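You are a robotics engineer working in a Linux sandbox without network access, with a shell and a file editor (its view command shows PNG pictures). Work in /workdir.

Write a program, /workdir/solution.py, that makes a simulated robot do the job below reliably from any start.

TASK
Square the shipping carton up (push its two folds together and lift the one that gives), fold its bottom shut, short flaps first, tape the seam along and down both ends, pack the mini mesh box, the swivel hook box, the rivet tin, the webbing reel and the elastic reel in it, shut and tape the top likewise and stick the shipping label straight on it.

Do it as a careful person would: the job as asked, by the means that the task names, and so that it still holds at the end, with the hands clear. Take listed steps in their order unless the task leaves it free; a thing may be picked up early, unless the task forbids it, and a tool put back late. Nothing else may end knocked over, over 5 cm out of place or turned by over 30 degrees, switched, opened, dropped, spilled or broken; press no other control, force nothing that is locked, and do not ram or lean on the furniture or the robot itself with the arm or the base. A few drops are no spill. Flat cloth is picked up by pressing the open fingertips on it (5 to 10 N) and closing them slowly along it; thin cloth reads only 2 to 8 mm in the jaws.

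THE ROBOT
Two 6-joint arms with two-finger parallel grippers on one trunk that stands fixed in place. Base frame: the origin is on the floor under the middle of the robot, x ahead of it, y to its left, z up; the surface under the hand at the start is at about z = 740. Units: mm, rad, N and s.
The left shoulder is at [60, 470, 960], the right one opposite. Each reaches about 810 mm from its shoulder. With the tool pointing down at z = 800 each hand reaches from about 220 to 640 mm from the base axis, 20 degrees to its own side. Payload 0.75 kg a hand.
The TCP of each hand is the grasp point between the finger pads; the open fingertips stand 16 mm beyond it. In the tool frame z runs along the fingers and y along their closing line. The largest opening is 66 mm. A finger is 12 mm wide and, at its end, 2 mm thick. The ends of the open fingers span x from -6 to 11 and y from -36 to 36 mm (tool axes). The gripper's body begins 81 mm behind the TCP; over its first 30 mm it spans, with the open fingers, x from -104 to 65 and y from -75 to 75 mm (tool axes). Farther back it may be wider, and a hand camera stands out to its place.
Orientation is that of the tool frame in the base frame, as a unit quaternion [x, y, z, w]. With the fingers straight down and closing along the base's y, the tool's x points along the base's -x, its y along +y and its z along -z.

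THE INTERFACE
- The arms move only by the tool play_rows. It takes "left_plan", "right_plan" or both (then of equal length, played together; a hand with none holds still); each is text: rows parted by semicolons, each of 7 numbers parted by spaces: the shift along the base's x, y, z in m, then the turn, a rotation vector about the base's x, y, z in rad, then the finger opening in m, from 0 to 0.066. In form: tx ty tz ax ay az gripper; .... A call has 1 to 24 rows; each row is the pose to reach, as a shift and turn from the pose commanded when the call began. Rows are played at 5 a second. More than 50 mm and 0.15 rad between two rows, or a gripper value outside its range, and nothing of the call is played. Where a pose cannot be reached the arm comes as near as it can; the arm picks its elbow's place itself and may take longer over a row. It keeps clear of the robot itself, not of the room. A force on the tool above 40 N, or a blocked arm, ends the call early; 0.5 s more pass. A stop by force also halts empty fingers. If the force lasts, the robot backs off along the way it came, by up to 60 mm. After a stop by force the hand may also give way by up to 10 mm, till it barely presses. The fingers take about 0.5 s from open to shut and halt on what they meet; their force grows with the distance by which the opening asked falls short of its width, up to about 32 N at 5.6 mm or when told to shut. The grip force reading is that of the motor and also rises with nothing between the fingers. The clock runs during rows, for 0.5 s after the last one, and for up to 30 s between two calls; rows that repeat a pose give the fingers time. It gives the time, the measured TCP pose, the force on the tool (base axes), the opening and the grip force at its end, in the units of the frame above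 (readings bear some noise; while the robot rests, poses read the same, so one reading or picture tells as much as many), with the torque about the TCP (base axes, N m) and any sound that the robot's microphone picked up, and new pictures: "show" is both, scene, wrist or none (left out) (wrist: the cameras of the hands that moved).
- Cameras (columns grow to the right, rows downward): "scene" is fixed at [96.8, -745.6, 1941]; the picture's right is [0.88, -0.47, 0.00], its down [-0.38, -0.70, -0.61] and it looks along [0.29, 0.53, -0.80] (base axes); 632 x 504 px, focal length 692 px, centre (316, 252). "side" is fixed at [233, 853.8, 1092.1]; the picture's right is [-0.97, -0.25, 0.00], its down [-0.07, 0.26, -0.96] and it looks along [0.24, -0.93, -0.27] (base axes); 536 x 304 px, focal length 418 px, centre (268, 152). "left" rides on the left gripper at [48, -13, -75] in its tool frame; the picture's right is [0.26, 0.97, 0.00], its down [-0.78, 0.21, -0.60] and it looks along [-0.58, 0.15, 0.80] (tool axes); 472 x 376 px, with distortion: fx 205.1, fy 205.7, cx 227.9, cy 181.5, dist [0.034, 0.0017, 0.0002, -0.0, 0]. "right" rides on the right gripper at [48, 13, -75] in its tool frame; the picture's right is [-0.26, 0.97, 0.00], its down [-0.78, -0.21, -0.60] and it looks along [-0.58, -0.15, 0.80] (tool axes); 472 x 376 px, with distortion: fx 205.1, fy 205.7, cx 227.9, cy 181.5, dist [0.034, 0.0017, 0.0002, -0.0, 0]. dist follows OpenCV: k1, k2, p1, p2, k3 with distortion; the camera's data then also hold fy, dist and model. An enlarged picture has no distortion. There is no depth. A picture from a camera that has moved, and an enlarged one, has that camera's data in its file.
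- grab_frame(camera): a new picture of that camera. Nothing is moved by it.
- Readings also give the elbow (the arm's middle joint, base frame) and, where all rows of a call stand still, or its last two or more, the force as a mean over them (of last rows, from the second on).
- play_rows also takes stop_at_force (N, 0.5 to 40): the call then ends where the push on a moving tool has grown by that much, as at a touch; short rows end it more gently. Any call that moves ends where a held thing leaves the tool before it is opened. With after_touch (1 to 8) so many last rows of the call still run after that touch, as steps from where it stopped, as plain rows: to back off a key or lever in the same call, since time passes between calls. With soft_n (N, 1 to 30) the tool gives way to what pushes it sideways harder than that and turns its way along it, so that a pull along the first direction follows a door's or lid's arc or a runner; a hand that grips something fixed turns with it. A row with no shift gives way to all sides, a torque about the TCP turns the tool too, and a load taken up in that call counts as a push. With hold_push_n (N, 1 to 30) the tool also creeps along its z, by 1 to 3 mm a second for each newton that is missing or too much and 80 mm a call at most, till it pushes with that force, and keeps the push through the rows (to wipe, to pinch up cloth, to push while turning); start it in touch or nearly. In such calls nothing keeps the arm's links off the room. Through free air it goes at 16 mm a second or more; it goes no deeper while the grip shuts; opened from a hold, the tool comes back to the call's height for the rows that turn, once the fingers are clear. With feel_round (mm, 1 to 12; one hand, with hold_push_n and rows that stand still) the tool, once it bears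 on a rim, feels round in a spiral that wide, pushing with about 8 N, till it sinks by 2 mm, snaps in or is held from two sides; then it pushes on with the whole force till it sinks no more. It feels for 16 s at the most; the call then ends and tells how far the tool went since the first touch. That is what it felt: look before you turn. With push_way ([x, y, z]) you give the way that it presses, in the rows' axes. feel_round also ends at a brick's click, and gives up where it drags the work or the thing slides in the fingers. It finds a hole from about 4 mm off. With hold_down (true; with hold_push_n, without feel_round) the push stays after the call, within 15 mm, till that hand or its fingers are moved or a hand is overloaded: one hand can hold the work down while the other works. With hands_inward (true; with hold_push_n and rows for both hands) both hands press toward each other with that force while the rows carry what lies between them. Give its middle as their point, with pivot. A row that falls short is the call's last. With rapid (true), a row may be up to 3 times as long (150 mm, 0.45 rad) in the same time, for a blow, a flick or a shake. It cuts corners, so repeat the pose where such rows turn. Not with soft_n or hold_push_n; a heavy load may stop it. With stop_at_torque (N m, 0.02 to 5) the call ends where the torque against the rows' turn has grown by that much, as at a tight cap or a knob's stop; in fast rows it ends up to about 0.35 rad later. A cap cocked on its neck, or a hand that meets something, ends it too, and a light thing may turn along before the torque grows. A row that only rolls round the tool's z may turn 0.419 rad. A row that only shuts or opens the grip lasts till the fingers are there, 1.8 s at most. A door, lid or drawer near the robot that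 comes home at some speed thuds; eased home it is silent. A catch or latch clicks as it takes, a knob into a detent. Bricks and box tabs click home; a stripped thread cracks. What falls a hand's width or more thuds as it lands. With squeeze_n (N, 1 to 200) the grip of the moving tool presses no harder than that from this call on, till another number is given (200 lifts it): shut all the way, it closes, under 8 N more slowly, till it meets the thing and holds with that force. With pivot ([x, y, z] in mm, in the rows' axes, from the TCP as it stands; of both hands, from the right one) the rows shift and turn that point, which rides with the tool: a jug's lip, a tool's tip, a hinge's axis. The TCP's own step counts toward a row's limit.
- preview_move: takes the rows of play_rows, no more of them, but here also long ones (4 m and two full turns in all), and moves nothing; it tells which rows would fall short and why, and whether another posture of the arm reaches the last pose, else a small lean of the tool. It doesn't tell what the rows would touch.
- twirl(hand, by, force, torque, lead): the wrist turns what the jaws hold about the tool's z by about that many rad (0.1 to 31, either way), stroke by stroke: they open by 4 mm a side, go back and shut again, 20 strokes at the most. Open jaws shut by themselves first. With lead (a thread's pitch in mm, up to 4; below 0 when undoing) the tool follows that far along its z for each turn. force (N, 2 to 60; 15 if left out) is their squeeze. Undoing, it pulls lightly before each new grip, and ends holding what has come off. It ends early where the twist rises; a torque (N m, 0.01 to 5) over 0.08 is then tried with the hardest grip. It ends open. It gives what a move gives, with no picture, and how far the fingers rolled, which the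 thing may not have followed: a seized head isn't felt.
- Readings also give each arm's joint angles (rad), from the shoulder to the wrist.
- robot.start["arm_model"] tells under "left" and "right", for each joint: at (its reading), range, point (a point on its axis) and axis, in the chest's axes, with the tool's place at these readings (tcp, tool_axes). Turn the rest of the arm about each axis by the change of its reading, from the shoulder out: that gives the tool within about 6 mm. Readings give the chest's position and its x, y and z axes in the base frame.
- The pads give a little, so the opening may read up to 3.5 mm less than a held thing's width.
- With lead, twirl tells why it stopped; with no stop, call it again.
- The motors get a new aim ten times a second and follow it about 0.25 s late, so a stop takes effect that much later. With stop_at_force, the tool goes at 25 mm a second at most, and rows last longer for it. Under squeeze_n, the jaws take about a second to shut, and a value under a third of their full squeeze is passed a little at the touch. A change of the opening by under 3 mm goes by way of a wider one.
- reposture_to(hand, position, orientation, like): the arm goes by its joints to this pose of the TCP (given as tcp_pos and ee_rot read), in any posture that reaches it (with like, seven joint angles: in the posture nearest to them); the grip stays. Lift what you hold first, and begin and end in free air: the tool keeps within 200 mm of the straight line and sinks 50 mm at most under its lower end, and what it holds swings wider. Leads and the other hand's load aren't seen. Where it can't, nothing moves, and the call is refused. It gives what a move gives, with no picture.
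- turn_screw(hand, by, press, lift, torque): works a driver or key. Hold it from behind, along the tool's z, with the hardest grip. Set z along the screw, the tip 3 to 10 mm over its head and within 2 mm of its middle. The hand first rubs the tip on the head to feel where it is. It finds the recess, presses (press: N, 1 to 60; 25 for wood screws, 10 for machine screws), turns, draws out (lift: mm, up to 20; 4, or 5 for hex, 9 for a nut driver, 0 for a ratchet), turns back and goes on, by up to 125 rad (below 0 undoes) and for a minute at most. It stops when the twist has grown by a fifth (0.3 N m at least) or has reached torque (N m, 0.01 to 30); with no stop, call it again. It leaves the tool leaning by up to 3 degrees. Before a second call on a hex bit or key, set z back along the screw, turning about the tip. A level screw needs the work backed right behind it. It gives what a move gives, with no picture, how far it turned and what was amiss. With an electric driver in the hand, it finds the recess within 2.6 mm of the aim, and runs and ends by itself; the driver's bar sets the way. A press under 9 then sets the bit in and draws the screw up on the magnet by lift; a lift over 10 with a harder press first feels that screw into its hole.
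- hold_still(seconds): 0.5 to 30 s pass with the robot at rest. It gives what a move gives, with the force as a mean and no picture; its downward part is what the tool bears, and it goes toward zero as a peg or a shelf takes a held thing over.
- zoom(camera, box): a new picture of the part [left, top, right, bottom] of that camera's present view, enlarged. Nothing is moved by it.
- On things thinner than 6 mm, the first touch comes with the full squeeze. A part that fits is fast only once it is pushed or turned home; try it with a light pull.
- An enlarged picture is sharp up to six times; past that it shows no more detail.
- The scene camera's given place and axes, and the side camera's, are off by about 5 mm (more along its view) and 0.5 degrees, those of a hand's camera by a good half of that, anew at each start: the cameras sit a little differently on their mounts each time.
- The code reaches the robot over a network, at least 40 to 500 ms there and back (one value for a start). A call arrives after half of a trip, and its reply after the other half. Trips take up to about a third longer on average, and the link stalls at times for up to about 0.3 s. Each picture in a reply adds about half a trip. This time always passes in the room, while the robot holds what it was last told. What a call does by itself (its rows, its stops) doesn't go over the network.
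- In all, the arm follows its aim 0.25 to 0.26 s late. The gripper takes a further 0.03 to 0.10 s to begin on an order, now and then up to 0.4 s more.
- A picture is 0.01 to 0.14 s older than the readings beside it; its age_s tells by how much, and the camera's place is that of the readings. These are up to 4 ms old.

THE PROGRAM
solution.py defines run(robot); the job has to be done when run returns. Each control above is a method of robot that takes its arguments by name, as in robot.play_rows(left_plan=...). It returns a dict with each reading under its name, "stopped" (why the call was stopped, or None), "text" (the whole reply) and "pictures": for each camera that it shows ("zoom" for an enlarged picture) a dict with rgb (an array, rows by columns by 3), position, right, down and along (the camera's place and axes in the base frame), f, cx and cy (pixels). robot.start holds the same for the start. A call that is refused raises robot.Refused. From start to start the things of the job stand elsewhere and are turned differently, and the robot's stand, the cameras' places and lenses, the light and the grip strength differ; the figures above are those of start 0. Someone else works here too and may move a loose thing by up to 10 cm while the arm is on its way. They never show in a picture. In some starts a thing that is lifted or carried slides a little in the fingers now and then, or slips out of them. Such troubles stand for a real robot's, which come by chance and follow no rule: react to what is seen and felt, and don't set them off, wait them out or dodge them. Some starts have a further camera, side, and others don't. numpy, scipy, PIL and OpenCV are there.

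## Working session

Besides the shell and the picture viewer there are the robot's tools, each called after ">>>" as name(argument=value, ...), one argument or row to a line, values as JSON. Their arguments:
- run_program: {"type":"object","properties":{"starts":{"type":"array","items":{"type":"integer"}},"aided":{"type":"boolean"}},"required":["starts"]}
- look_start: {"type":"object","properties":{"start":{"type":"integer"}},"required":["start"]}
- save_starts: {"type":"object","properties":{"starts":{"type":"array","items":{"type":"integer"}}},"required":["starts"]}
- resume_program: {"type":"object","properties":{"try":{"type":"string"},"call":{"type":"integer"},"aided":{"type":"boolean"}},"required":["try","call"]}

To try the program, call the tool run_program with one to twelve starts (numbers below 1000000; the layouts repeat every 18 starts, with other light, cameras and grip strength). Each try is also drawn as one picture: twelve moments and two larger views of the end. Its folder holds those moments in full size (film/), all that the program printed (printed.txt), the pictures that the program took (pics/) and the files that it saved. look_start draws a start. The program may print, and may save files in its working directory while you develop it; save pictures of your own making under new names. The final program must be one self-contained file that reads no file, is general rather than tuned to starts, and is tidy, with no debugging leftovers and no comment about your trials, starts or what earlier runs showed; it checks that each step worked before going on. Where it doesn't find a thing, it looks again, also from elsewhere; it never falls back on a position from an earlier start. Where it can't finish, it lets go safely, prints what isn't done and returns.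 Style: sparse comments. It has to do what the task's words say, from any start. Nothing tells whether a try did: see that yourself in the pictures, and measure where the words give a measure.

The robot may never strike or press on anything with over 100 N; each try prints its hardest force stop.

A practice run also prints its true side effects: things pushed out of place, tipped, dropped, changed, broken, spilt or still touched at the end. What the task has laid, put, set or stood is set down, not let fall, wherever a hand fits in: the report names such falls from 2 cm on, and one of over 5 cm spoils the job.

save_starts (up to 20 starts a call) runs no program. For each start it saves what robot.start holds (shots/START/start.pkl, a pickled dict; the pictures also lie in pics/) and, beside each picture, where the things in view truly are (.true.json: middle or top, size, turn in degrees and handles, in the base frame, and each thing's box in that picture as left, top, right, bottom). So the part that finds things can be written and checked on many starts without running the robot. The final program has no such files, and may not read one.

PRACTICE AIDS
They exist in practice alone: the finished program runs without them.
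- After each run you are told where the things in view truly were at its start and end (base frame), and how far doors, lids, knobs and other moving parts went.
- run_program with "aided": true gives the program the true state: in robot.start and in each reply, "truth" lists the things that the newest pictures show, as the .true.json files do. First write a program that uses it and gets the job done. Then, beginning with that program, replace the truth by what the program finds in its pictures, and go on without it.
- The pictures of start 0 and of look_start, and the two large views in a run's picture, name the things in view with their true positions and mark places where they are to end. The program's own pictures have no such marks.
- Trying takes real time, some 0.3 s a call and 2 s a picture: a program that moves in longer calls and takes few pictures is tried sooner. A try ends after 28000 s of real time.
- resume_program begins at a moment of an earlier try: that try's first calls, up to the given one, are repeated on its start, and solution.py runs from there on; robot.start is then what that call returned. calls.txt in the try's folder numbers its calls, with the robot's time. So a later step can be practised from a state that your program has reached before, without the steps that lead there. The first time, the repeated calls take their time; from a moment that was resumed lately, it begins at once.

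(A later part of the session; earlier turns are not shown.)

```bash
cd /workdir; cat src/c_shapes.py dj.py lg.sh rv.py
```

```text
# ---------------------------------------------------------------- what the things look like

COLOURS = dict(white=((.1, 9), (-.1, .12), (-.1, .15)), blue=((-9, 9), (-9, -.1), (-9, -.2)),
               orange=((-9, 9), (.25, 9), (.05, 9)), dark=((-9, -.5), (-.2, .15), (-.2, .15)),
               grey=((-1, .2), (-.15, .06), (-.15, .06)), card=((-.5, .5), (.18, .35), (.23, .4)))
FAINT = 99


def cut(a, b, n):
    p = a + np.arange(n + 1)[:, None] / n * (b - a)
    return np.stack([p[:-1], p[1:]], 1)


def line(*points, gap=15):
    """The way through these points, cut into short edges."""
    return np.vstack([cut(a, b, 1 + int(norm(b - a) / gap)) for a, b in itertools.pairwise(np.array(points, float))])


def oblong(length, width, z, gap=15, trim=2):
    x, y = length / 2, width / 2
    return np.vstack([line([trim - x, s * y, z], [x - trim, s * y, z], gap=gap) for s in (1, -1)] +
                     [line([s * x, trim - y, z], [s * x, y - trim, z], gap=gap) for s in (1, -1)])


def circle(r, z, x=0, y=0, n=16, arc=(0, 360)):
    a = rad(np.linspace(*arc, n + 1))
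    return line(*np.c_[x + r * 1.013 * np.cos(a), y + r * 1.013 * np.sin(a), z + 0 * a], gap=99)


class Shape:
    """Edges, panels that hide them, spots of a known colour, and how far the edges may be off (mm)."""

    def __init__(self, edges, spots={}, panels=(), slack=.6):
        self.edges, self.panels = np.vstack(edges), panels
        self.slack = np.concatenate([s + np.zeros(len(e)) for e, s in zip(edges, slack if isinstance(slack, list) else
                                                                          itertools.repeat(slack))])
        self.spots = {colour: np.reshape(P, (-1, 3)) for colour, P in spots.items()}

    def moved(self, T):
        return Shape([apply(T, self.edges)], {colour: apply(T, P) for colour, P in self.spots.items()},
                     [(apply(T, p), T[:3, :3] @ a, T[:3, :3] @ b) for p, a, b in self.panels], self.slack)


def steady(shape):
    return lambda: shape


def merged(shapes):
    spots = {}
    for shape in shapes:
        for colour, P in shape.spots.items():
            spots.setdefault(colour, []).extend(P)
    return Shape([shape.edges for shape in shapes], spots, slack=[shape.slack for shape in shapes])


def carton(shear, left, near, right, far, below):
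    """The carton on end, from the middle between its upper short creases. The flaps' angles count inward."""
    side = np.array([np.sin(shear), np.cos(shear), 0])
    corners = [a * 120 * X + b * 85 * side for a, b in ((-1, 1), (-1, -1), (1, -1), (1, 1), (-1, 1))]
    edges, slack, panels = [], [], []
    for i, upper in enumerate((left, near, right, far)):
        along = unit(corners[i + 1] - corners[i])
        out, half = np.cross(along, Z), 46 + 4 * (i % 2)
        a, b = corners[i] + 2 * out - 46 * Z, corners[i + 1] + 2 * out - 46 * Z
        panels.append((a - half * Z, b - a, 2 * half * Z))
        edges.append(cut(a + out - 3 * along - 44 * Z, a + out - 3 * along + 44 * Z, 4))
        slack.append(2)
        for s, angle in ((1, upper), (-1, below)):
            p, q = a + s * half * Z + 2 * along, b + s * half * Z - 2 * along
            flap = 85 * (s * np.cos(angle) * Z - np.sin(angle) * out)
            panels.append((p, q - p, flap))
            edges += [cut(p + flap, q + flap, 8), cut(p, p + flap, 3), cut(q, q + flap, 3), cut(p, q, 8)]
            slack += [2, 2, 2, 2 if abs(angle) > .4 else FAINT]
    return Shape(edges, panels=panels, slack=slack)


def tube(angle):
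    """The carton lying on a long wall, from that wall's middle."""
    return carton(np.pi / 2 - angle, 0, 0, 0, 0, 0).moved(
        pose([85 * np.cos(angle), -46, 4 + 85 * np.sin(angle)], Rx(np.pi / 2)))


def flat_carton():
    edges = [line([-121, -128, 7], [-121, 128, 7], gap=25), line([291, -130, 12], [291, 130, 12], gap=25)]
    for s in (1, -1):
        edges += [line([-115, s * 132, 8], [42, s * 132, 14], gap=25), line([55, s * 136, 14], [285, s * 136, 14], gap=25)]
        edges += [line([u, s * 52, 14], [u, s * 128, 14], gap=20) for u in (46, 50.5)]
    return Shape(edges, dict(card=lattice([-105, -120, 12], [275, 120, 12], 100)[::2]), slack=1.5)


def gun_front():
    """The tape gun as it shows from ahead, from the place where it is held."""
    edges = [line([x, y, -z], [x, y, z], gap=6) for x, y, z in ((12.3, -2, 21), (-152, 29, 21), (-170, 36, 12))]
    for z in (24.5, -24.5):
        edges += [circle(53.8, z, -106.8, 58.5, 9, (200, 350)), line([-11, -6, z], [-40, 48, z]), line([-11, -9, z], [9, -9, z])]
    middle = np.vstack([circle(53.8, 0, -106.8, 58.5, 4, (222, 330))[:, 0], [[-20, 11, 0], [2, -12, 0], [7, -10, 0]]])
    return Shape(edges, dict(orange=np.vstack([middle + 17 * Z, middle - 17 * Z]), blue=[[-176, 24, 8], [-176, 24, -8]]),
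                 slack=[1, 3, 3, .6, .6, .6, 1.5, 1.5, 1.5]).moved(inv(HANDLE))


HANDLE = pose([-205, 35, 0])
KIT = {'mini mesh box': (0, 90), 'swivel hook box': (-45, 5), 'rivet tin': (57, 5), 'webbing reel': (-50, -82),
       'elastic reel': (50, -82)}
SHAPES = {
    'flat carton': steady(flat_carton()), 'tube': tube, 'carton': carton, 'held gun': steady(gun_front()),
    'mini mesh box': steady(Shape([oblong(150, 52, 36)], dict(blue=oblong(140, 44, 36, 40).mean(1)))),
    'swivel hook box': steady(Shape([oblong(75, 48, 26)], dict(white=oblong(63, 38, 26, 25).mean(1)))),
    'rivet tin': steady(Shape([circle(26, 24)], dict(orange=circle(16, 24, n=6)[:, 0]))),
    'webbing reel': steady(Shape([circle(28, 30)], dict(white=circle(21, 30, n=8)[:, 0]))),
    'elastic reel': steady(Shape([circle(26, 42)], dict(white=circle(19, 42, n=8)[:, 0]))),
    'tray': steady(Shape([oblong(220, 270, 12, 30, 15)], dict(grey=oblong(200, 250, 4, 80).mean(1)), slack=2)),
    'fingers': steady(Shape([line(*np.multiply(ends, [1, s, 1]), gap=6) for s in (1, -1) for ends in (
        ([-.4, 33.2, 16], [7.4, 33.2, 16]), ([-2, 33.3, 14], [-11.3, 35.6, -16]), ([8.9, 36.4, 14], [15.5, 47.3, -16]))], slack=.1)),
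    'label': steady(Shape([oblong(114, 76, 0)], dict(white=oblong(106, 68, 0, 30).mean(1)), slack=1)),
    'gun': steady(Shape([circle(53.8, 25, -106.8, 58.5, 20), circle(37, 25, -106.8, 58.5), circle(12.3, 25, n=8),
                         line([-285, 24, 16], [-175, 24, 16], gap=25), line([-285, 43, 16], [-175, 43, 16], gap=25)],
                        dict(blue=[[-107, 35, 25], [-107, 82, 25], [-200, 33, 17], [-240, 33, 17], [-280, 33, 17]],
                             orange=circle(46, 25, -106.8, 58.5, 8)[:, 0], dark=[0, 0, 25]), slack=[.6, .6, 1, 3, 3])),
}
SHAPES['kit'] = steady(merged([SHAPES['tray']()] + [SHAPES[n]().moved(pose([*p, 4])) for n, p in KIT.items()]))
SHAPES['held label'] = steady(SHAPES['label']().moved(pose(43 * X)))
SWEEPS = {'held label': [(5, rad(np.arange(-30, 31, 1.5))), (1, np.arange(-16, 17, 1.5)), (0, np.arange(-16, 17, 1.5)),
                         (5, rad(np.arange(-30, 31)))],
          'tube': [(6, rad(np.arange(30, 130, 2)))],
          'held gun': [(4, rad(np.arange(-20, 20, .5))), (0, np.arange(-24, 40, 2)), (2, np.arange(-8, 9)),
                       (4, rad(np.arange(-20, 20, .5)))]}
"""dev harness round Job: logs against truth, saves views, marks each step"""
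import sys,time,copy
from dev import *
def trace(*a): print(*a,file=open('trace.txt','a'))
def caller():
    f=[x for x in traceback.extract_stack() if x.filename.endswith('lib.py') and x.name not in('go','move','clasp','settle','feel','swing','look','play','view','run','roll','rub')]
    return '%s:%d'%(f[-1].name,f[-1].lineno) if f else '?'
def true_of(s,name):
    T=s.T
    try:
        if name in('kit','tray'):
            if 'picking tray' in T: t=T['picking tray'];return flat(*t['centre'][:2],rad(t['yaw'])),[]
            t=T['mini mesh box'];return flat(*t['centre'][:2],rad(t['yaw']))@pose([0,-90,0]),[]
        if name=='gun': g=T['blue tape gun'];return pose([*g['centre'][:2],769],Rz(rad(g['yaw'])))@pose([141.5,-50.5,0]),[]
        if name=='held gun': return gun_truth(T['blue tape gun'],(s.tcp('right')@inv(handle(38)))[:3,:3])@HANDLE,[]
        if name=='held label': return None,[]
        if name=='label': t=T[name];return pose(t['centre'],Rz(rad(t['yaw']+90))),[]
        if name in KIT: t=T[name];return flat(*t['centre'][:2],rad(t['yaw']),t['centre'][2]-PACKING[name][1]/2),[]
        c=T['carton'];C=flat(*c['centre'][:2],rad(c['yaw']))
        if name=='flat carton': return C,[]
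        a=s.wall
        if name=='tube': return C,[rad(a)]
        if name=='carton':
            yaw=wrap(rad(c['yaw']+35),np.pi)-rad(35);upright=c['centre'][2]<830;sh=rad(90-a)*(-1 if upright else 1)
            K=flat(*c['centre'][:2],yaw,841 if upright else 924)@pose([85*np.sin(sh),2+85*np.cos(sh),0])
            fl=[T.get(n+(' top flap' if upright else ' bottom flap'),{}).get('now',np.nan) for n in (('right','front','left','back') if upright else ('left','front','right','back'))]
            return K,[sh,*rad(fl),np.pi/2*upright]
    except KeyError: pass
    return None,[]
class DevJob(Mixin,Job):
    CHEAT=();SNAP=();GUNTRUTH=False
    def __init__(s,robot):
        s.wall=0;s.at=0;s.kept=[];s.cpu=time.process_time();s.t0=time.time();s.robot=robot;s.last=robot.start;robot.start['clock']>1 or super().__init__(robot);s.devinit();s.t0=time.time();s.cpu=time.process_time();s.kept=[]
    def up(s,r):
        super().up(r)
        for n,t in s.now.items():
            if n in('left wall','right wall'): s.wall=t['now']
            if n=='back wall': s.wall=180-t['now']
    def view(s,camera,picture=None):
        if picture is None:
            r=s.robot.grab_frame(camera=camera);s.up(r);picture=r['pictures'][camera]
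        v=super().view(camera,picture);v.picture=picture;v.last={k:x for k,x in s.last.items() if k not in('pictures','truth')}
        return v
    def keep(s,name,views,**k):
        s.kept.append(dict(name=name,views=[(v.camera,v.picture,v.last) for v in views],belief=copy.deepcopy(s.belief),base=dict(s.base),mount=s.mount,true=true_of(s,name),T=dict(s.T),at=caller(),**k))
    def report(s,name,ok,views,what='find'):
        T,e=true_of(s,name);P=s.place(name);v=s.belief[name][6:];o='%s %s %s %s '%(caller(),what,name,'+'.join(v.camera for v in views))+('%.2f'%s.share if ok else 'FAIL %.2f'%s.share);bad=not ok
        if T is not None:
            d=P[:3,3]-T[:3,3];a=deg(wrap(heading(P)-heading(T),np.pi if 'box' in name or name=='tray' else 2*np.pi))*(not name.endswith(('tin','reel')))
            o+=' at%s err%s %.1f'%(T[:2,3].round(),d.round(1),a);bad|=norm(d)>(7 if s.at else 18) or abs(a)>4
            if name=='held gun':
                K=true_of(s,'carton')[0];G=T@inv(HANDLE);Gb=P@inv(HANDLE);H=HANDLE@inv(P)@s.tcp('right');o=o[:o.index(' at[')]+' roller%s err%s rot%s H%s a%.0f'%(apply(inv(K),G[:3,3]).round(),((Gb-G)[:3,3]@K[:3,:3]).round(),deg(rotvec(inv(G)@Gb)).round(),H[:3,3].round(),deg(np.arctan2(H[0,2],-H[2,2])));bad=not ok or norm((Gb-G)[:3,3])>7
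            if len(v): o+=' v%s true%s'%(deg(v).round(),deg(np.array(e)).round());bad|=np.nanmax(np.abs(deg(v-e)))>12
            if bad and name in s.CHEAT:
                s.expect(name,T,[0]*(6+len(v)),np.where(np.isnan(e),v,e));name=='held gun' or s.mind(name);o+=' CHEAT';ok=True
        log(('!! ' if bad else '   ')+o);return ok
    def fit(s,*a,**k):
        r=super().fit(*a,**k);s.share=np.median(list(r.values()));return r
    def find(s,name,views,*a,**k):
        s.keep(name,views,args=a,kw={n:x for n,x in k.items() if n!='bias'});return s.report(name,super().find(name,views,*a,**k),views)
    def locate(s,name,views,*a,**k):
        s.keep(name,views,args=a,kw=k,locate=1);r=super().locate(name,views,*a,**k);s.report(name,r,views,'locate');return r
    def rub(s,end,*a,pry):
        super().rub(end,*a,pry=pry);s.rolled(a+((136*end,*a[-1],pry),),{})
    def roll(s,*a,**k):
        r=super().roll(*a,**k);s.rolled(a,k);return r
    def rolled(s,a,k):
        if not s.GUNTRUTH: return
        vs=[s.view(c) for c in ('right',)];s.keep('roll',vs,H=s.gun,stop=a[-1],push=k.get('push'))
        T=true_of(s,'held gun')[0];H=HANDLE@inv(T)@s.tcp('right');K=true_of(s,'carton')[0];G=inv(K)@T@inv(HANDLE)
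        log('   roll',a[-1],'true',G[:3,3].round(),'slant %.0f'%deg(np.arctan2(G[0,0],-G[2,0])),'H',H[:3,3].round(),'a%.0f g%.1f'%(deg(np.arctan2(H[0,2],-H[2,2])),s.width('right')))
    def wallpic(s,camera,end,text=''):
        K=true_of(s,'carton')[0];v=s.view(camera);zz,yy=np.mgrid[40:-90:-.8,50:-50:-.8];P=apply(K,np.stack([end*np.where(zz>5,122-zz+5,122),yy,np.minimum(zz,5)],-1))
        u=v.project(s.eye(v),P).reshape(-1,2);c=u.mean(0);w=45
        z=View(camera,s.robot.zoom(camera=camera,box=[int(c[0]-w),int(c[1]-w*.8),int(c[0]+w),int(c[1]+w*.8)])['pictures']['zoom'])
        im=sample(z.rgb,z.project(s.eye(z),P)).copy()
        for t in range(0,-81,-20): im[int((40-t)/.8),:10]=255
        cv2.putText(im,text,(2,158),0,.4,(255,255,0));cv2.imwrite('wall_%06.1f_%s.png'%(s.last['clock'],camera),im[...,::-1])
    def see_tape(s):
        s.cs=[];r=super().see_tape();s.keep('tape',[c[0] for c in s.cs[:4]]);f=lambda a:''.join('%d'%min(9,x*30) for x in a)
        log('   tape near',f(s.cs[4][1]),'far',f(s.cs[5][1]),'top',*[f(c[1]) for c in s.cs[:4]],[bool(x.all()) for x in r]);return r
    def contrast(s,view,P):
        r=super().contrast(view,P);s.cs.append((view,r));return r
    def see_label(s,L):
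        r=super().see_label(L);log('   seat',None if r is None else (r[:2,3].round(),round(deg(heading(r)),1)));return r
    def check_grips(s):
        try: super().check_grips()
        except Slipped as e: log('!! SLIP',s.last['clock'],caller(),e,s.last['stopped']);raise
    def tape_spans(s):
        r=super().tape_spans();v=s.view('left');s.keep('span',[v]);log('   span',r,np.nanmedian(s.tones(v,lattice([124,-10,12],[125,10,20],5))[:,1]).round(2));return r
    def move(s,*a,**k):
        ok=super().move(*a,**k);c=caller();o='%.1f %s '%(s.last['clock'],c)
        if any(x.name in('swing','look') for x in traceback.extract_stack()): return ok
        want={h:(k[h][-1] if isinstance(k.get(h),list) else k.get(h)) for h in SIDE}
        for h in SIDE:
            if want[h] is not None or k.get('g'+h[0]) is not None or k.get('f'+h[0]) is not None:
                T=s.tcp(h);W=s.goal[h] if want[h] is None else want[h];o+='%s p%s e%s r%.0f F%s g%.0f | '%(h[0],apply(T,TIP).round(),(T-W)[:3,3].round(),deg(apart(T,W)[1]),np.round(s.last[h+'_wrist_force']),s.width(h))
        for h,(n,w) in s.holding.items():
            if c.startswith(('take_gun','lay_gun')) and h=='right':
                s.up(s.robot.grab_frame(camera=h));T=true_of(s,'held gun')[0];H=HANDLE@inv(T)@s.tcp(h);o+='H%s a%.0f low%.0f '%(H[:3,3].round(),grip_angle(H),s.T['blue tape gun']['foot_top_z'][0])
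            elif n in KIT:
                s.up(s.robot.grab_frame(camera=h));t=s.T[n];o+='in%s t%.0f '%(apply(inv(s.tcp(h)),t['centre']).round(),t.get('tilt',0))
        if c.split(':')[0] in s.SNAP:
            s.up(s.robot.grab_frame(camera='scene'));o+=s.state()
        trace(o.replace('.]',']').replace('. ',' '));return ok
    def play(s,rows,grips,**k):
        c0=dict(s.cmd);ok=super().play(rows,grips,**k)
        with open('plays.pkl','ab') as f: pickle.dump(dict(at=caller(),ok=ok,k=k,hands=list(grips),c0=c0,cmd=dict(s.cmd),last={a:b for a,b in s.last.items() if a not in('pictures','truth')}),f)
        return ok
    def state(s):
        o=''
        for n,t in sorted(s.now.items()):
            if 'flap' in n:
                if abs(t['now'])>1.5 and abs(t['now']-90)>.6: o+=''.join(w[0] for w in n.split()).upper()+'=%.0f '%t['now']
            elif n=='carton': o+='C%s y%.0f t%.0f W=%.0f '%(np.array(t['centre']).astype(int),t['yaw'],t['tilt'],s.wall)
            elif 'tape' in n and 'gun' not in n: o+='<%s> '%n
        return o
    def mark(s,tag):
        pickle.dump(s.kept,open('views_%s.pkl'%tag,'wb'));s.kept=[]
        s.wait(.5);s.qq={h:s.q(h) for h in SIDE}
        pickle.dump({k:v for k,v in s.__dict__.items() if k not in('robot','last')},open(f'mark_{tag}.pkl','wb'))
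        log('MARK',tag,'t',s.last['clock'],'real %.0f cpu %.0f'%(time.time()-s.t0,time.process_time()-s.cpu),s.state())
def runner(upto=99,cls=DevJob,**options):
    def run(robot):
        for k,v in options.items(): setattr(cls,k,v)
        s=cls(robot);steps=s.steps()
        try:
            while s.at<min(upto,len(steps)):
                steps[s.at][1]();s.at+=1;s.mark(s.at)
        except Exception:
            log(' / '.join(l.strip().replace('File "/workdir/','') for l in traceback.format_exc().split('\n')[3:] if 'File' in l or l[:1]!=' ')[-700:]);pickle.dump(s.kept,open('views_x.pkl','wb'))
        for h in SIDE if upto==99 else ():
            try: s.leave(h)
            except Exception as e: log('Fail leave',h,repr(e))
    return run
#!/bin/bash
# lg.sh run [grep-pattern] [file]
cd /workdir; for d in runs/$1*; do echo "== $d"; grep -E "${2:-.}" $d/${3:-log}.txt | sed -E 's/\. / /g; s/\.\]/]/g; s/\[ +/[/g; s/ +/ /g' | cut -c1-${W:-400} | tail -${N:-80}; done
"""replay of saved finds: ks=kept('084_start13','x'); b,views=again(ks[i])"""
from vt import *
import copy
def kept(run,*tags): return [k for t in tags or [f.split('views_')[1][:-4] for f in sorted(glob.glob(f'/workdir/runs/{run}/views_*.pkl'),key=os.path.getmtime)] for k in pickle.load(open(f'/workdir/runs/{run}/views_{t}.pkl','rb'))]
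def again(k,cls=None):
    b=object.__new__(cls or Job);b.belief=copy.deepcopy(k['belief']);b.base=dict(k['base']);b.mount=k['mount'];b.obstacles={};vs=[]
    for c,p,l in k['views']: b.last=l;vs.append(b.view(c,p))
    return b,vs
def at_truth(b,k):
    T,e=k['true'];b.expect(k['name'],T,[0]*(6+len(e)),np.nan_to_num(e))
```

```bash
cd /workdir; for s in 19 31 29; do N=200 W=230 ./lg.sh 093_start$s "square|stand|tube|MARK [2345]" | head -12; done; N=60 W=260 ./lg.sh 093_start19 "stand|open_up" trace
```

```text
== runs/093_start19
MARK 2 t 171.6 real 160 cpu 14 C[393 121 742] y-89 t0 W=2 
 seek:991 find tube right 0.95 at[393 -10] err[-0.2 -5.9 0 ] 0.0 v[93] true[93]
MARK 3 t 233.4 real 213 cpu 16 C[393 -10 742] y-90 t0 W=93 
MARK 4 t 284.4 real 257 cpu 17 C[311 -54 876] y-17 t90 W=63 
== runs/093_start31
MARK 2 t 174.6 real 145 cpu 12 C[393 77 742] y-90 t0 W=2 
 seek:991 find tube right 0.89 at[393 -9] err[1.1 -4 0 ] -0.9 v[93] true[93]
MARK 3 t 244.6 real 201 cpu 14 C[393 -9 742] y-90 t0 W=93 
MARK 4 t 314.3 real 262 cpu 16 C[314 -55 876] y-15 t90 W=62 
== runs/093_start29
MARK 2 t 140.2 real 130 cpu 13 C[402 94 742] y-89 t0 W=2 
!! seek:991 find tube right 0.90 at[401 -14] err[-7.2 -0.7 0 ] -0.1 v[93] true[93]
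MARK 3 t 198.3 real 183 cpu 14 C[401 -14 742] y-90 t0 W=93 
MARK 4 t 247.7 real 227 cpu 16 C[321 -59 876] y-17 t90 W=64 
== runs/093_start19
178.9 open_up:1235 l p[392 246 792] e[0 1 -0] r0 F[0 0 2] g0 | r p[400 -194 793] e[-2 -0 1] r0 F[-0 1 3] g0 | 
180.3 open_up:1236 l p[391 245 754] e[-1 -0 0] r0 F[2 -0 2] g0 | r p[400 -194 754] e[-1 -0 0] r0 F[-1 -0 2] g0 | 
181.8 open_up:1236 l p[392 246 741] e[-0 1 5] r0 F[-12 8 22] g0 | r p[402 -195 741] e[1 -1 6] r0 F[-13 -11 20] g0 | 
183.2 open_up:1252 l p[391 246 741] e[-1 1 0] r0 F[1 1 2] g0 | r p[403 -195 747] e[2 -1 -1] r0 F[3 2 -5] g0 | 
184.2 open_up:1253 r p[402 -195 748] e[1 -1 -0] r0 F[2 1 -5] g0 | 
185.1 open_up:1253 r p[400 -193 748] e[-1 1 0] r0 F[1 1 -4] g0 | 
186.1 open_up:1253 r p[400 -194 748] e[-1 0 1] r0 F[-1 -0 -2] g0 | 
187.8 open_up:1254 r p[402 -171 746] e[1 -3 -2] r0 F[-5 -4 2] g0 | 
190.0 open_up:1255 l p[390 246 741] e[-2 0 0] r0 F[-2 18 -1] g0 | r p[403 -171 747] e[2 3 -1] r1 F[7 -12 -5] g0 | 
191.9 open_up:1256 l p[390 244 741] e[-3 -1 1] r0 F[-1 10 -1] g0 | r p[404 -168 782] e[3 2 -0] r1 F[1 -9 -6] g0 | 
194.3 open_up:1257 l p[389 243 742] e[-3 -2 1] r0 F[0 9 10] g0 | r p[405 -121 863] e[4 3 2] r1 F[1 -6 -0] g0 | 
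198.7 open_up:1264 l p[379 80 741] e[-1 0 -0] r0 F[-1 12 14] g0 | r p[382 -283 865] e[2 6 5] r1 F[4 -4 2] g0 | 
201.9 open_up:1265 l p[379 76 743] e[-1 -2 0] r0 F[2 6 11] g0 | r p[381 -166 913] e[0 9 4] r1 F[-3 -4 7] g0 | 
203.6 open_up:1270 l p[380 80 744] e[-1 1 -2] r1 F[4 -2 -2] g0 | r p[380 -155 911] e[0 9 2] r1 F[-2 -2 14] g0 | 
205.8 open_up:1271 l p[381 251 889] e[1 1 -2] r0 F[0 -0 -3] g0 | 
209.6 open_up:1272 r p[396 -33 853] e[16 -5 17] r2 F[-9 -15 26] g0 | 
224.1 open_up:1275 r p[384 -187 948] e[4 2 -0] r0 F[6 4 -0] g0 | 
225.3 open_up:1277 r p[381 -250 990] e[1 -0 2] r0 F[5 3 1] g0 | 
246.7 stand:1306 l p[391 136 848] e[0 1 0] r0 F[-2 1 3] g66 | r p[392 -157 851] e[-1 -1 0] r0 F[-3 -2 2] g0 | C[393 -10 742] y-90 t0 W=93 
248.2 stand:1308 l p[393 117 848] e[-0 -1 0] r0 F[-3 1 4] g66 | r p[391 -138 846] e[-2 1 -2] r0 F[-4 -2 2] g0 | C[393 -10 742] y-90 t0 W=93 
251.0 stand:1309 l p[398 114 849] e[6 -0 1] r1 F[2 4 -1] g66 | r p[397 -135 847] e[4 -1 -1] r1 F[-2 -6 1] g0 | C[399 -6 742] y-90 t0 W=90 
259.2 stand:1310 l p[261 50 887] e[-3 -11 -3] r1 F[-6 8 0] g66 | r p[484 -66 884] e[2 -2 -6] r2 F[-2 -8 1] g0 | C[312 -62 881] y-14 t89 W=60 
261.3 stand:1311 l p[256 71 880] e[5 2 -0] r1 F[1 -5 -4] g66 | r p[483 -60 880] e[-12 13 0] r1 F[-9 -4 1] g0 | C[311 -54 876] y-17 t90 W=63 
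263.4 stand:1312 l p[209 91 953] e[-1 -1 -2] r0 F[0 -2 -4] g66 | r p[519 -117 956] e[5 -2 1] r0 F[7 3 -4] g0 | C[311 -54 876] y-17 t90 W=63 
```

```bash
cd /workdir; for s in 26 33 30 5 25 21 35 32 34; do N=200 W=230 ./lg.sh 093_start$s "stand|tube|MARK [34] " | head -12; done; cat src/b_motion.py
```

```text
== runs/093_start26
!! seek:991 find tube right 0.92 at[396 -17] err[-5.7 4.6 0 ] -0.1 v[94] true[93]
MARK 3 t 219.4 real 192 cpu 14 C[396 -17 742] y-90 t0 W=93 
MARK 4 t 271.1 real 239 cpu 15 C[318 -95 876] y-33 t90 W=93 
== runs/093_start33
 seek:991 find tube right 0.93 at[398 -12] err[-6.3 -1.5 0 ] 0.8 v[93] true[93]
MARK 3 t 195.9 real 179 cpu 14 C[398 -12 742] y-92 t0 W=93 
MARK 4 t 243.2 real 221 cpu 15 C[321 -85 876] y-30 t90 W=90 
== runs/093_start30
 seek:991 find tube right 0.91 at[393 3] err[-6.3 -1.2 0 ] -1.2 v[93] true[93]
MARK 3 t 207.4 real 197 cpu 16 C[393 3 742] y-89 t0 W=93 
MARK 4 t 258.1 real 244 cpu 17 C[317 -89 876] y-31 t90 W=92 
== runs/093_start5
 seek:991 find tube right 0.91 at[393 -14] err[-2.5 1.1 0 ] -0.3 v[94] true[93]
MARK 3 t 208.5 real 194 cpu 14 C[393 -14 742] y-90 t0 W=93 
MARK 4 t 259.3 real 238 cpu 15 C[314 -94 876] y-33 t90 W=94 
== runs/093_start25
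 seek:991 find tube right 0.87 at[393 -9] err[-1.5 1 0 ] -1.1 v[93] true[93]
MARK 3 t 203.1 real 180 cpu 14 C[393 -9 742] y-90 t0 W=93 
MARK 4 t 259.3 real 229 cpu 16 C[314 -89 876] y-31 t90 W=92 
== runs/093_start21
 seek:991 find tube right 0.89 at[392 -14] err[1.3 2.7 0 ] -0.2 v[94] true[93]
MARK 3 t 191.1 real 174 cpu 12 C[392 -14 742] y-90 t0 W=93 
MARK 4 t 240.9 real 218 cpu 13 C[313 -94 876] y-33 t90 W=94 
== runs/093_start35
 seek:991 find tube right 0.93 at[391 -12] err[-0.9 0 0 ] -0.2 v[93] true[93]
MARK 3 t 206.0 real 187 cpu 14 C[391 -12 742] y-91 t0 W=93 
MARK 4 t 257.9 real 238 cpu 16 C[315 -89 876] y-30 t90 W=90 
== runs/093_start32
 seek:991 find tube right 0.93 at[399 -16] err[-5.8 3.8 0 ] -0.4 v[93] true[93]
MARK 3 t 208.0 real 184 cpu 16 C[399 -16 742] y-91 t0 W=93 
MARK 4 t 257.0 real 226 cpu 18 C[319 -92 876] y-32 t90 W=92 
== runs/093_start34
 seek:991 find tube right 0.95 at[391 -15] err[2 -1.9 0 ] -0.5 v[94] true[93]
MARK 3 t 223.9 real 203 cpu 15 C[391 -15 742] y-90 t0 W=93 
MARK 4 t 275.5 real 250 cpu 17 C[310 -87 876] y-31 t90 W=91 


# ---------------------------------------------------------------- motion

FINGER = np.array([(x, y, 16 - d) for d, *xs, t in ((0, -2, 8, 3), (25, -10, 14, 12), (50, -19, 21, 22), (70, -26, 27, 26))
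                   for x in xs for y in (d / 14, t)], float)
PALM_PARTS = [lattice([-20, -76, -97], [20, 76, -71]), lattice([-35, -25, -200], [35, 25, -110]),
              lattice([-110, -26, -139], [-60, 26, -99]), lattice([46, -23, -87], [66, 23, -67])]
PALM = np.vstack(PALM_PARTS)
ROOM = dict(table=(pose([600, 0, 0]), [900, 1500, TABLE]), platform=(pose([-330, 0, 0]), [500, 900, 833]),
            leaflet=(pose([900, 0, 0]), [230, 300, 860]), leaflet_top=(pose([950, 0, 0]), [220, 300, 1020]))


def clearance(P, box):
    T, half = box
    return (np.abs((P - T[:3, 3]) @ T[:3, :3]) - half).max(1).min()


def friction(h, q):
    """How far each joint trails its command (rad)."""
    reach = norm((links(h, q)[1] - shoulder(h))[:2])
    return np.array([2.2, 1 + .029 * reach, 7, 3.5, 3.2, 2.4]) / 1000


def gravity(h, q):
    """How far each joint's load by the arm's weight is from a usual one (N m)."""
    elbow, wrist, T = links(h, q)
    out, hand = Rz(-SIDE[h] * q[0]) @ X, apply(T, [-12, 0, -110])
    swing = np.cross(hand - wrist, -9 * Z)
    fore = (9 * hand + 3.5 * wrist - 12.5 * elbow) @ out
    pitch = T[:3, :3] @ Rz(SIDE[h] * q[5]) @ Y
    return np.array([0, fore + 21 * (elbow - shoulder(h)) @ out - 7000, fore - 3500,
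                     -SIDE[h] * swing @ unit(wrist - elbow), swing @ pitch, 0]) / 1000


def give(h, q, force, at):
    """How far each joint yields while this point of the tool frame exerts the force (rad)."""
    if not np.any(force):
        return np.zeros(6)
    wrench = np.r_[force, np.cross(fk(h, q)[:3, :3] @ at, force)]
    return jacobian(h, q).T @ wrench / np.array([70, 250, 220, 55, 60, 10]) / 1000


def raised(h, q, z):
    """The posture with the tool this much higher, and drawn in where it would not reach."""
    T = up(fk(h, q), z)
    arm = back(T, HAND)[:3, 3] - shoulder(h)
    p = ik(h, shift(T, -unit(arm * [1, 1, 0]) * 1.2 * max(norm(arm) - 565, 0)), q)
    return p if ease(h, p) > 0 and np.abs(p - q).max() < 1.2 else None


def joined(stops):
    """Postures in small steps through these; the wrist passes its straight position with the forearm unrolled."""
    way = [stops[0]]
    for q in stops[1:]:
        p, legs = way[-1], [q]
        if p[4] * q[4] < 0:
            legs = [p + t * (q - p) for t in (.4, .6)] + legs
            for leg, side in zip(legs, (p, q)):
                leg[3:] = 0, .35 * np.sign(side[4]), np.clip(leg[3] + leg[5], -3, 3)
            legs[1][5] = legs[0][5]
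        for leg in legs:
            d = leg - way[-1]
            way += list(np.linspace(way[-1], leg, 2 + int(max(np.abs(d).max() / .13, np.abs(d[:3]).max() / .06)))[1:])
    return np.array(way)


class Arms:
    """Moves the hands by absolute poses and makes up for the joints' friction."""

    def __init__(self, robot):
        self.robot, self.last = robot, robot.start
        self.mount = {h: inv(fk(h, self.reading(h))) @ camera_pose(robot.start['pictures'][h]) for h in SIDE}
        self.grip = {h: min(66., self.width(h)) for h in SIDE}
        self.load, self.held, self.cmd, self.goal, self.drag, self.force = {}, {}, {}, {}, {}, {}
        self.holding = {}
        self.obstacles = dict(ROOM)
        for h in SIDE:
            self.carry(h)
        self.rest()

    def carry(self, h, weight=0., middle=(0, 0, 0), nose=(0, 0, 16), shape=np.zeros((0, 3))):
        """Notes what the hand holds: its weight, its middle, the point that it presses with and its shape (tool frame)."""
        self.load[h], self.held[h] = (weight, middle, nose), shape

    def watch(self, h, name):
        """From now till the fingers are opened, moves raise Slipped where the thing leaves them."""
        self.holding[h] = name, self.width(h)

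    def check_grips(self):
        stop = self.last['stopped'] or ''
        for h, (name, width) in list(self.holding.items()):
            if self.grip[h]:
                del self.holding[h]
            elif self.width(h) < width / 2 - 1 or 'held thing' in stop and h + ' hand' in stop:
                del self.holding[h]
                self.carry(h)
                self.rest([h])
                raise Slipped('the %s has slipped out of the hand' % name)

    def sag(self, h, q, force=0):
        weight, middle, nose = self.load[h]
        return give(h, q, weight * Z, middle) + give(h, q, force, nose)

    def rest(self, hands=SIDE):
        for h in hands:
            self.cmd[h], self.goal[h] = fk(h, self.reading(h)), self.tcp(h)
            self.drag[h], self.force[h] = np.zeros(6), np.zeros(3)

    def error(self, h, q):
        """How far the joints truly stand from their readings."""
        return np.zeros(6)

    def reading(self, h):
        return np.delete(self.last[h + '_joint angles'], 2)

    def q(self, h):
        return self.reading(h) + self.error(h, self.reading(h))

    def tcp(self, h):
        return fk(h, self.q(h))

    def width(self, h):
        return self.last[h + '_grip_width']

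    def play(self, rows, grips, **options):
        fine, last, pace = [], self.cmd, 3 if options.get('rapid') else 1
        for row in rows:
            n = 1 + int(max(max(d / 48, a / .145) for d, a in (apart(last[h], T) for h, T in row.items())) / pace)
            fine += [{h: blend(last[h], T, (i + 1) / n) for h, T in row.items()} for i in range(n)]
            last = row
        for part in np.array_split(fine, (len(fine) + 23) // 24):
            plans = {h + '_plan': ';'.join(' '.join('%.5f' % v for v in np.r_[
                (row[h][:3, 3] - self.cmd[h][:3, 3]) / 1000, rotvec(row[h] @ inv(self.cmd[h])), grips[h] / 1000])
                for row in part) for h in grips}
            self.last = self.robot.play_rows(**plans, **options)
            self.grip.update(grips)
            self.cmd = {**self.cmd, **part[-1]}
            if self.last['stopped']:
                self.rest()
            self.check_grips()
            if self.last['stopped']:
                return False
        return True

    def move(self, left=None, right=None, gl=None, gr=None, fl=None, fr=None, step=40., turn=.13, hold=0, press=(),
             **options):
        """Goes through the poses given for each hand, with opening gl, gr and exerting the force fl, fr.
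        The hands named in press are meant to end short of their poses."""
        paths, grips, forces = {}, {}, {}
        for h, T, g, f in (('left', left, gl, fl), ('right', right, gr, fr)):
            if T is not None or g is not None or f is not None:
                paths[h] = T if isinstance(T, list) else [self.goal[h] if T is None else T]
                grips[h] = self.grip[h] if g is None else g
                forces[h] = f if isinstance(f, list) else [self.force[h] if f is None else f * np.ones(3)]
        before = {h: self.reading(h) for h in paths}
        last = {h: (self.goal[h], self.force[h]) for h in paths}
        q = {h: ik(h, self.goal[h], before[h]) for h in paths}
        q = {h: before[h] if q[h] is None else q[h] for h in paths}
        drag, rows = dict(self.drag), []
        for k in range(max(map(len, [*paths.values(), *forces.values()]))):
            nxt = {h: (paths[h][min(k, len(paths[h]) - 1)], forces[h][min(k, len(forces[h]) - 1)]) for h in paths}
            n = 1 + int(max(max(*np.divide(apart(last[h][0], nxt[h][0]), [step, turn]), norm(nxt[h][1] - last[h][1]) / 3)
                            for h in paths) - 1e-3)
            for t in np.arange(1, n + 1) / n:
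                row = {}
                for h in paths:
                    new = ik(h, drawn_in(h, blend(last[h][0], nxt[h][0], t)), q[h])
                    if new is None or np.abs(new - q[h]).max() > 2 or (new < LIMITS[:, 0]).any() or (new > LIMITS[:, 1]).any():
                        raise Failed('the %s hand cannot reach %s' % (h, nxt[h][0][:3, 3].round()))
                    drag[h] = np.clip(drag[h] + (new - q[h]) / .002, -1, 1)
                    load = self.sag(h, new, last[h][1] + t * (nxt[h][1] - last[h][1]))
                    q[h], row[h] = new, fk(h, new - self.error(h, new) + drag[h] * friction(h, new) + load)
                rows.append(row)
            last = nxt
        if not self.play(rows + rows[-1:] * hold, grips, **options):
            return False
        self.drag = drag
        for h in paths:
            self.goal[h], self.force[h] = last[h]
            if h not in press and ('hold_push_n' in options or not self.force[h].any()):
                self.anchor(h, before[h])
        return True

    def go(self, h, path=None, grip=None, force=None, **options):
        return self.move(**{h: path, 'g' + h[0]: grip, 'f' + h[0]: force}, **options)

    def anchor(self, h, before):
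        """Takes the commanded pose anew from the readings, as relative moves drift."""
        q = self.reading(h)
        band, sag, aim = friction(h, q), self.sag(h, q, self.force[h]), ik(h, self.cmd[h], q)
        drag = self.drag[h] if aim is None else np.clip((aim - sag - q) / band, -1, 1)
        slid = (np.abs(self.drag[h]) == 1) & (np.abs(q - before) > .004)
        self.drag[h] = np.where(slid, self.drag[h], drag)
        self.cmd[h], self.goal[h] = fk(h, q + self.drag[h] * band + sag), self.tcp(h)

    def settle(self, left=None, right=None, tol=1.8, tries=3, **options):
        for _ in range(tries):
            off = {h: T for h, T in (('left', left), ('right', right))
                   if T is not None and not close(T, self.tcp(h), tol, .02)}
            if not off or not self.move(**off, **options):
                break

    def body(self, h, q):
        """Points on the hand, what it holds and the forearm."""
        elbow, wrist, T = links(h, q)
        fingers = np.vstack([(FINGER + Y * self.grip[h] / 2) * [1, s, 1] for s in (1, -1)])
        arm = np.linspace(elbow, wrist, 8)[:, None] + 28 * np.vstack([np.eye(3), -np.eye(3)])
        return np.vstack([apply(T, np.vstack([PALM, fingers, self.held[h]])), *arm])

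    def room(self, h, q, other):
        P = self.body(h, q)
        return min(other.query(P, distance_upper_bound=60)[0].min() - 12, *(clearance(P, box) for box in self.obstacles.values()))

    def route(self, h, ends):
        """The shortest way to one of these postures that keeps clear of everything."""
        q0, other = self.q(h), cKDTree(self.body(OTHER[h], self.q(OTHER[h])))
        ways = []
        for q1 in ends:
            lifts = [[[]] + [[p] for p in (raised(h, q, z) for z in (50, 110, 190)) if p is not None] for q in (q0, q1)]
            vias = [[]] + [[np.r_[arm, (q0[3:] + q1[3:]) / 2]] for arm in ([.2, 0, 1.5], [.7, 0, 1.4], [.2, -.5, 2.1])]
            ways += [joined([q0, *a, *via, *b, q1]) for a in lifts[0] for b in lifts[1] for via in vias]
        best, most = None, -np.inf
        for way in sorted(ways, key=lambda w: np.abs(np.diff(w, axis=0) * [3, 3, 3, 1, 1, .5]).sum()):
            rooms = [min(self.room(h, q, other), 25) for q in way[[0, -1]]]
            least = 0.
            for i in np.argsort(np.arange(len(way)) % 4, kind='stable'):
                need = min(25, rooms[0] + 6 * max(i - 1, 0), rooms[1] + 6 * max(len(way) - 2 - i, 0))
                least = min(least, self.room(h, way[i], other) - need)
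                if least <= most:
                    break
            if least > most:
                best, most = way, least
            if most > -3:
                break
        if most < -20:
            raise Failed('the %s hand finds no free way' % h)
        return best

    def swing(self, h, T, then=(), grip=None):
        """Goes through free air to a pose, in a posture from which the poses in then can be followed."""
        if grip is not None and grip != self.grip[h]:
            self.go(h, grip=grip)
        options = postures(h, [T, *then])
        best = max([e for q, e in options], default=-1)
        if best < 0:
            raise Failed('the %s hand cannot reach %s' % (h, T[:3, 3].round()))
        for _ in range(3):
            way = self.route(h, [q for q, e in options if e >= min(best, .1)])
            if self.follow(h, way[1:]):
                return
        raise Failed('the %s hand is held up on its way' % h)

    def follow(self, h, way):
        """Goes through these postures; where the wrist is almost straight, by its joints."""
        for straight, part in itertools.groupby(way, lambda q: abs(q[4]) < .36):
            part = list(part)
            if not straight:
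                self.move(**{h: [fk(h, q) for q in part]}, step=48, turn=.14)
            elif not all(self.reposture(h, q) for q in part[::-8][::-1]):
                self.move(**{h: [fk(h, q) for q in part[::-3][::-1]]}, step=140, turn=.42, rapid=True)
            if self.last['stopped'] or np.abs(self.q(h) - part[-1]).max() > .3:
                self.rest([h])
                return False
        return True

    def reposture(self, h, q):
        q = q - self.error(h, q)
        try:
            self.last = self.robot.reposture_to(hand=h, position=fk(h, q)[:3, 3].tolist(), like=np.insert(q, 2, 0).tolist(),
                                                orientation=Rotation.from_matrix(fk(h, q)[:3, :3]).as_quat().tolist())
        except self.robot.Refused:
            return False
        self.rest([h])
        return True

    def viewpoint(self, h, target, azimuth, elevation, distance, twist=0):
        """A free pose from which the hand's camera looks at the target about as asked (degrees)."""
        aim = self.mount[h][:3, :3] @ unit([0, -.3, 1])
        level = inv(frame(aim, Y))
        radial = deg(np.arctan2(*(target - shoulder(h))[1::-1]))
        other = cKDTree(self.body(OTHER[h], self.q(OTHER[h])))
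        changes = itertools.product((0, .25, .5, .75, 1), (0, -10, 10, -20, 20, -30), (1, 1.15, .87, 1.3), (1, .5, 0))
        for k, e, d, t in sorted(changes, key=lambda c: 60 * c[0] + abs(c[1]) + 80 * abs(c[2] - 1) + 30 * (1 - c[3])):
            a = azimuth + k * wrap(radial - azimuth, 360)
            ray = lean(90 - elevation - e, a)
            R = rot(ray * rad(twist * t)) @ frame(ray, Rz(rad(a)) @ Y) @ level
            T = pose(target - ray * distance * d - R @ self.mount[h][:3, 3], R)
            for q, room in postures(h, [T]):
                if room > .15 and abs(q[3]) < 2 and stretch(h, T) < 570 and self.room(h, q, other) > 25:
                    return T
        raise Failed('the %s hand finds no place to look from' % h)
```

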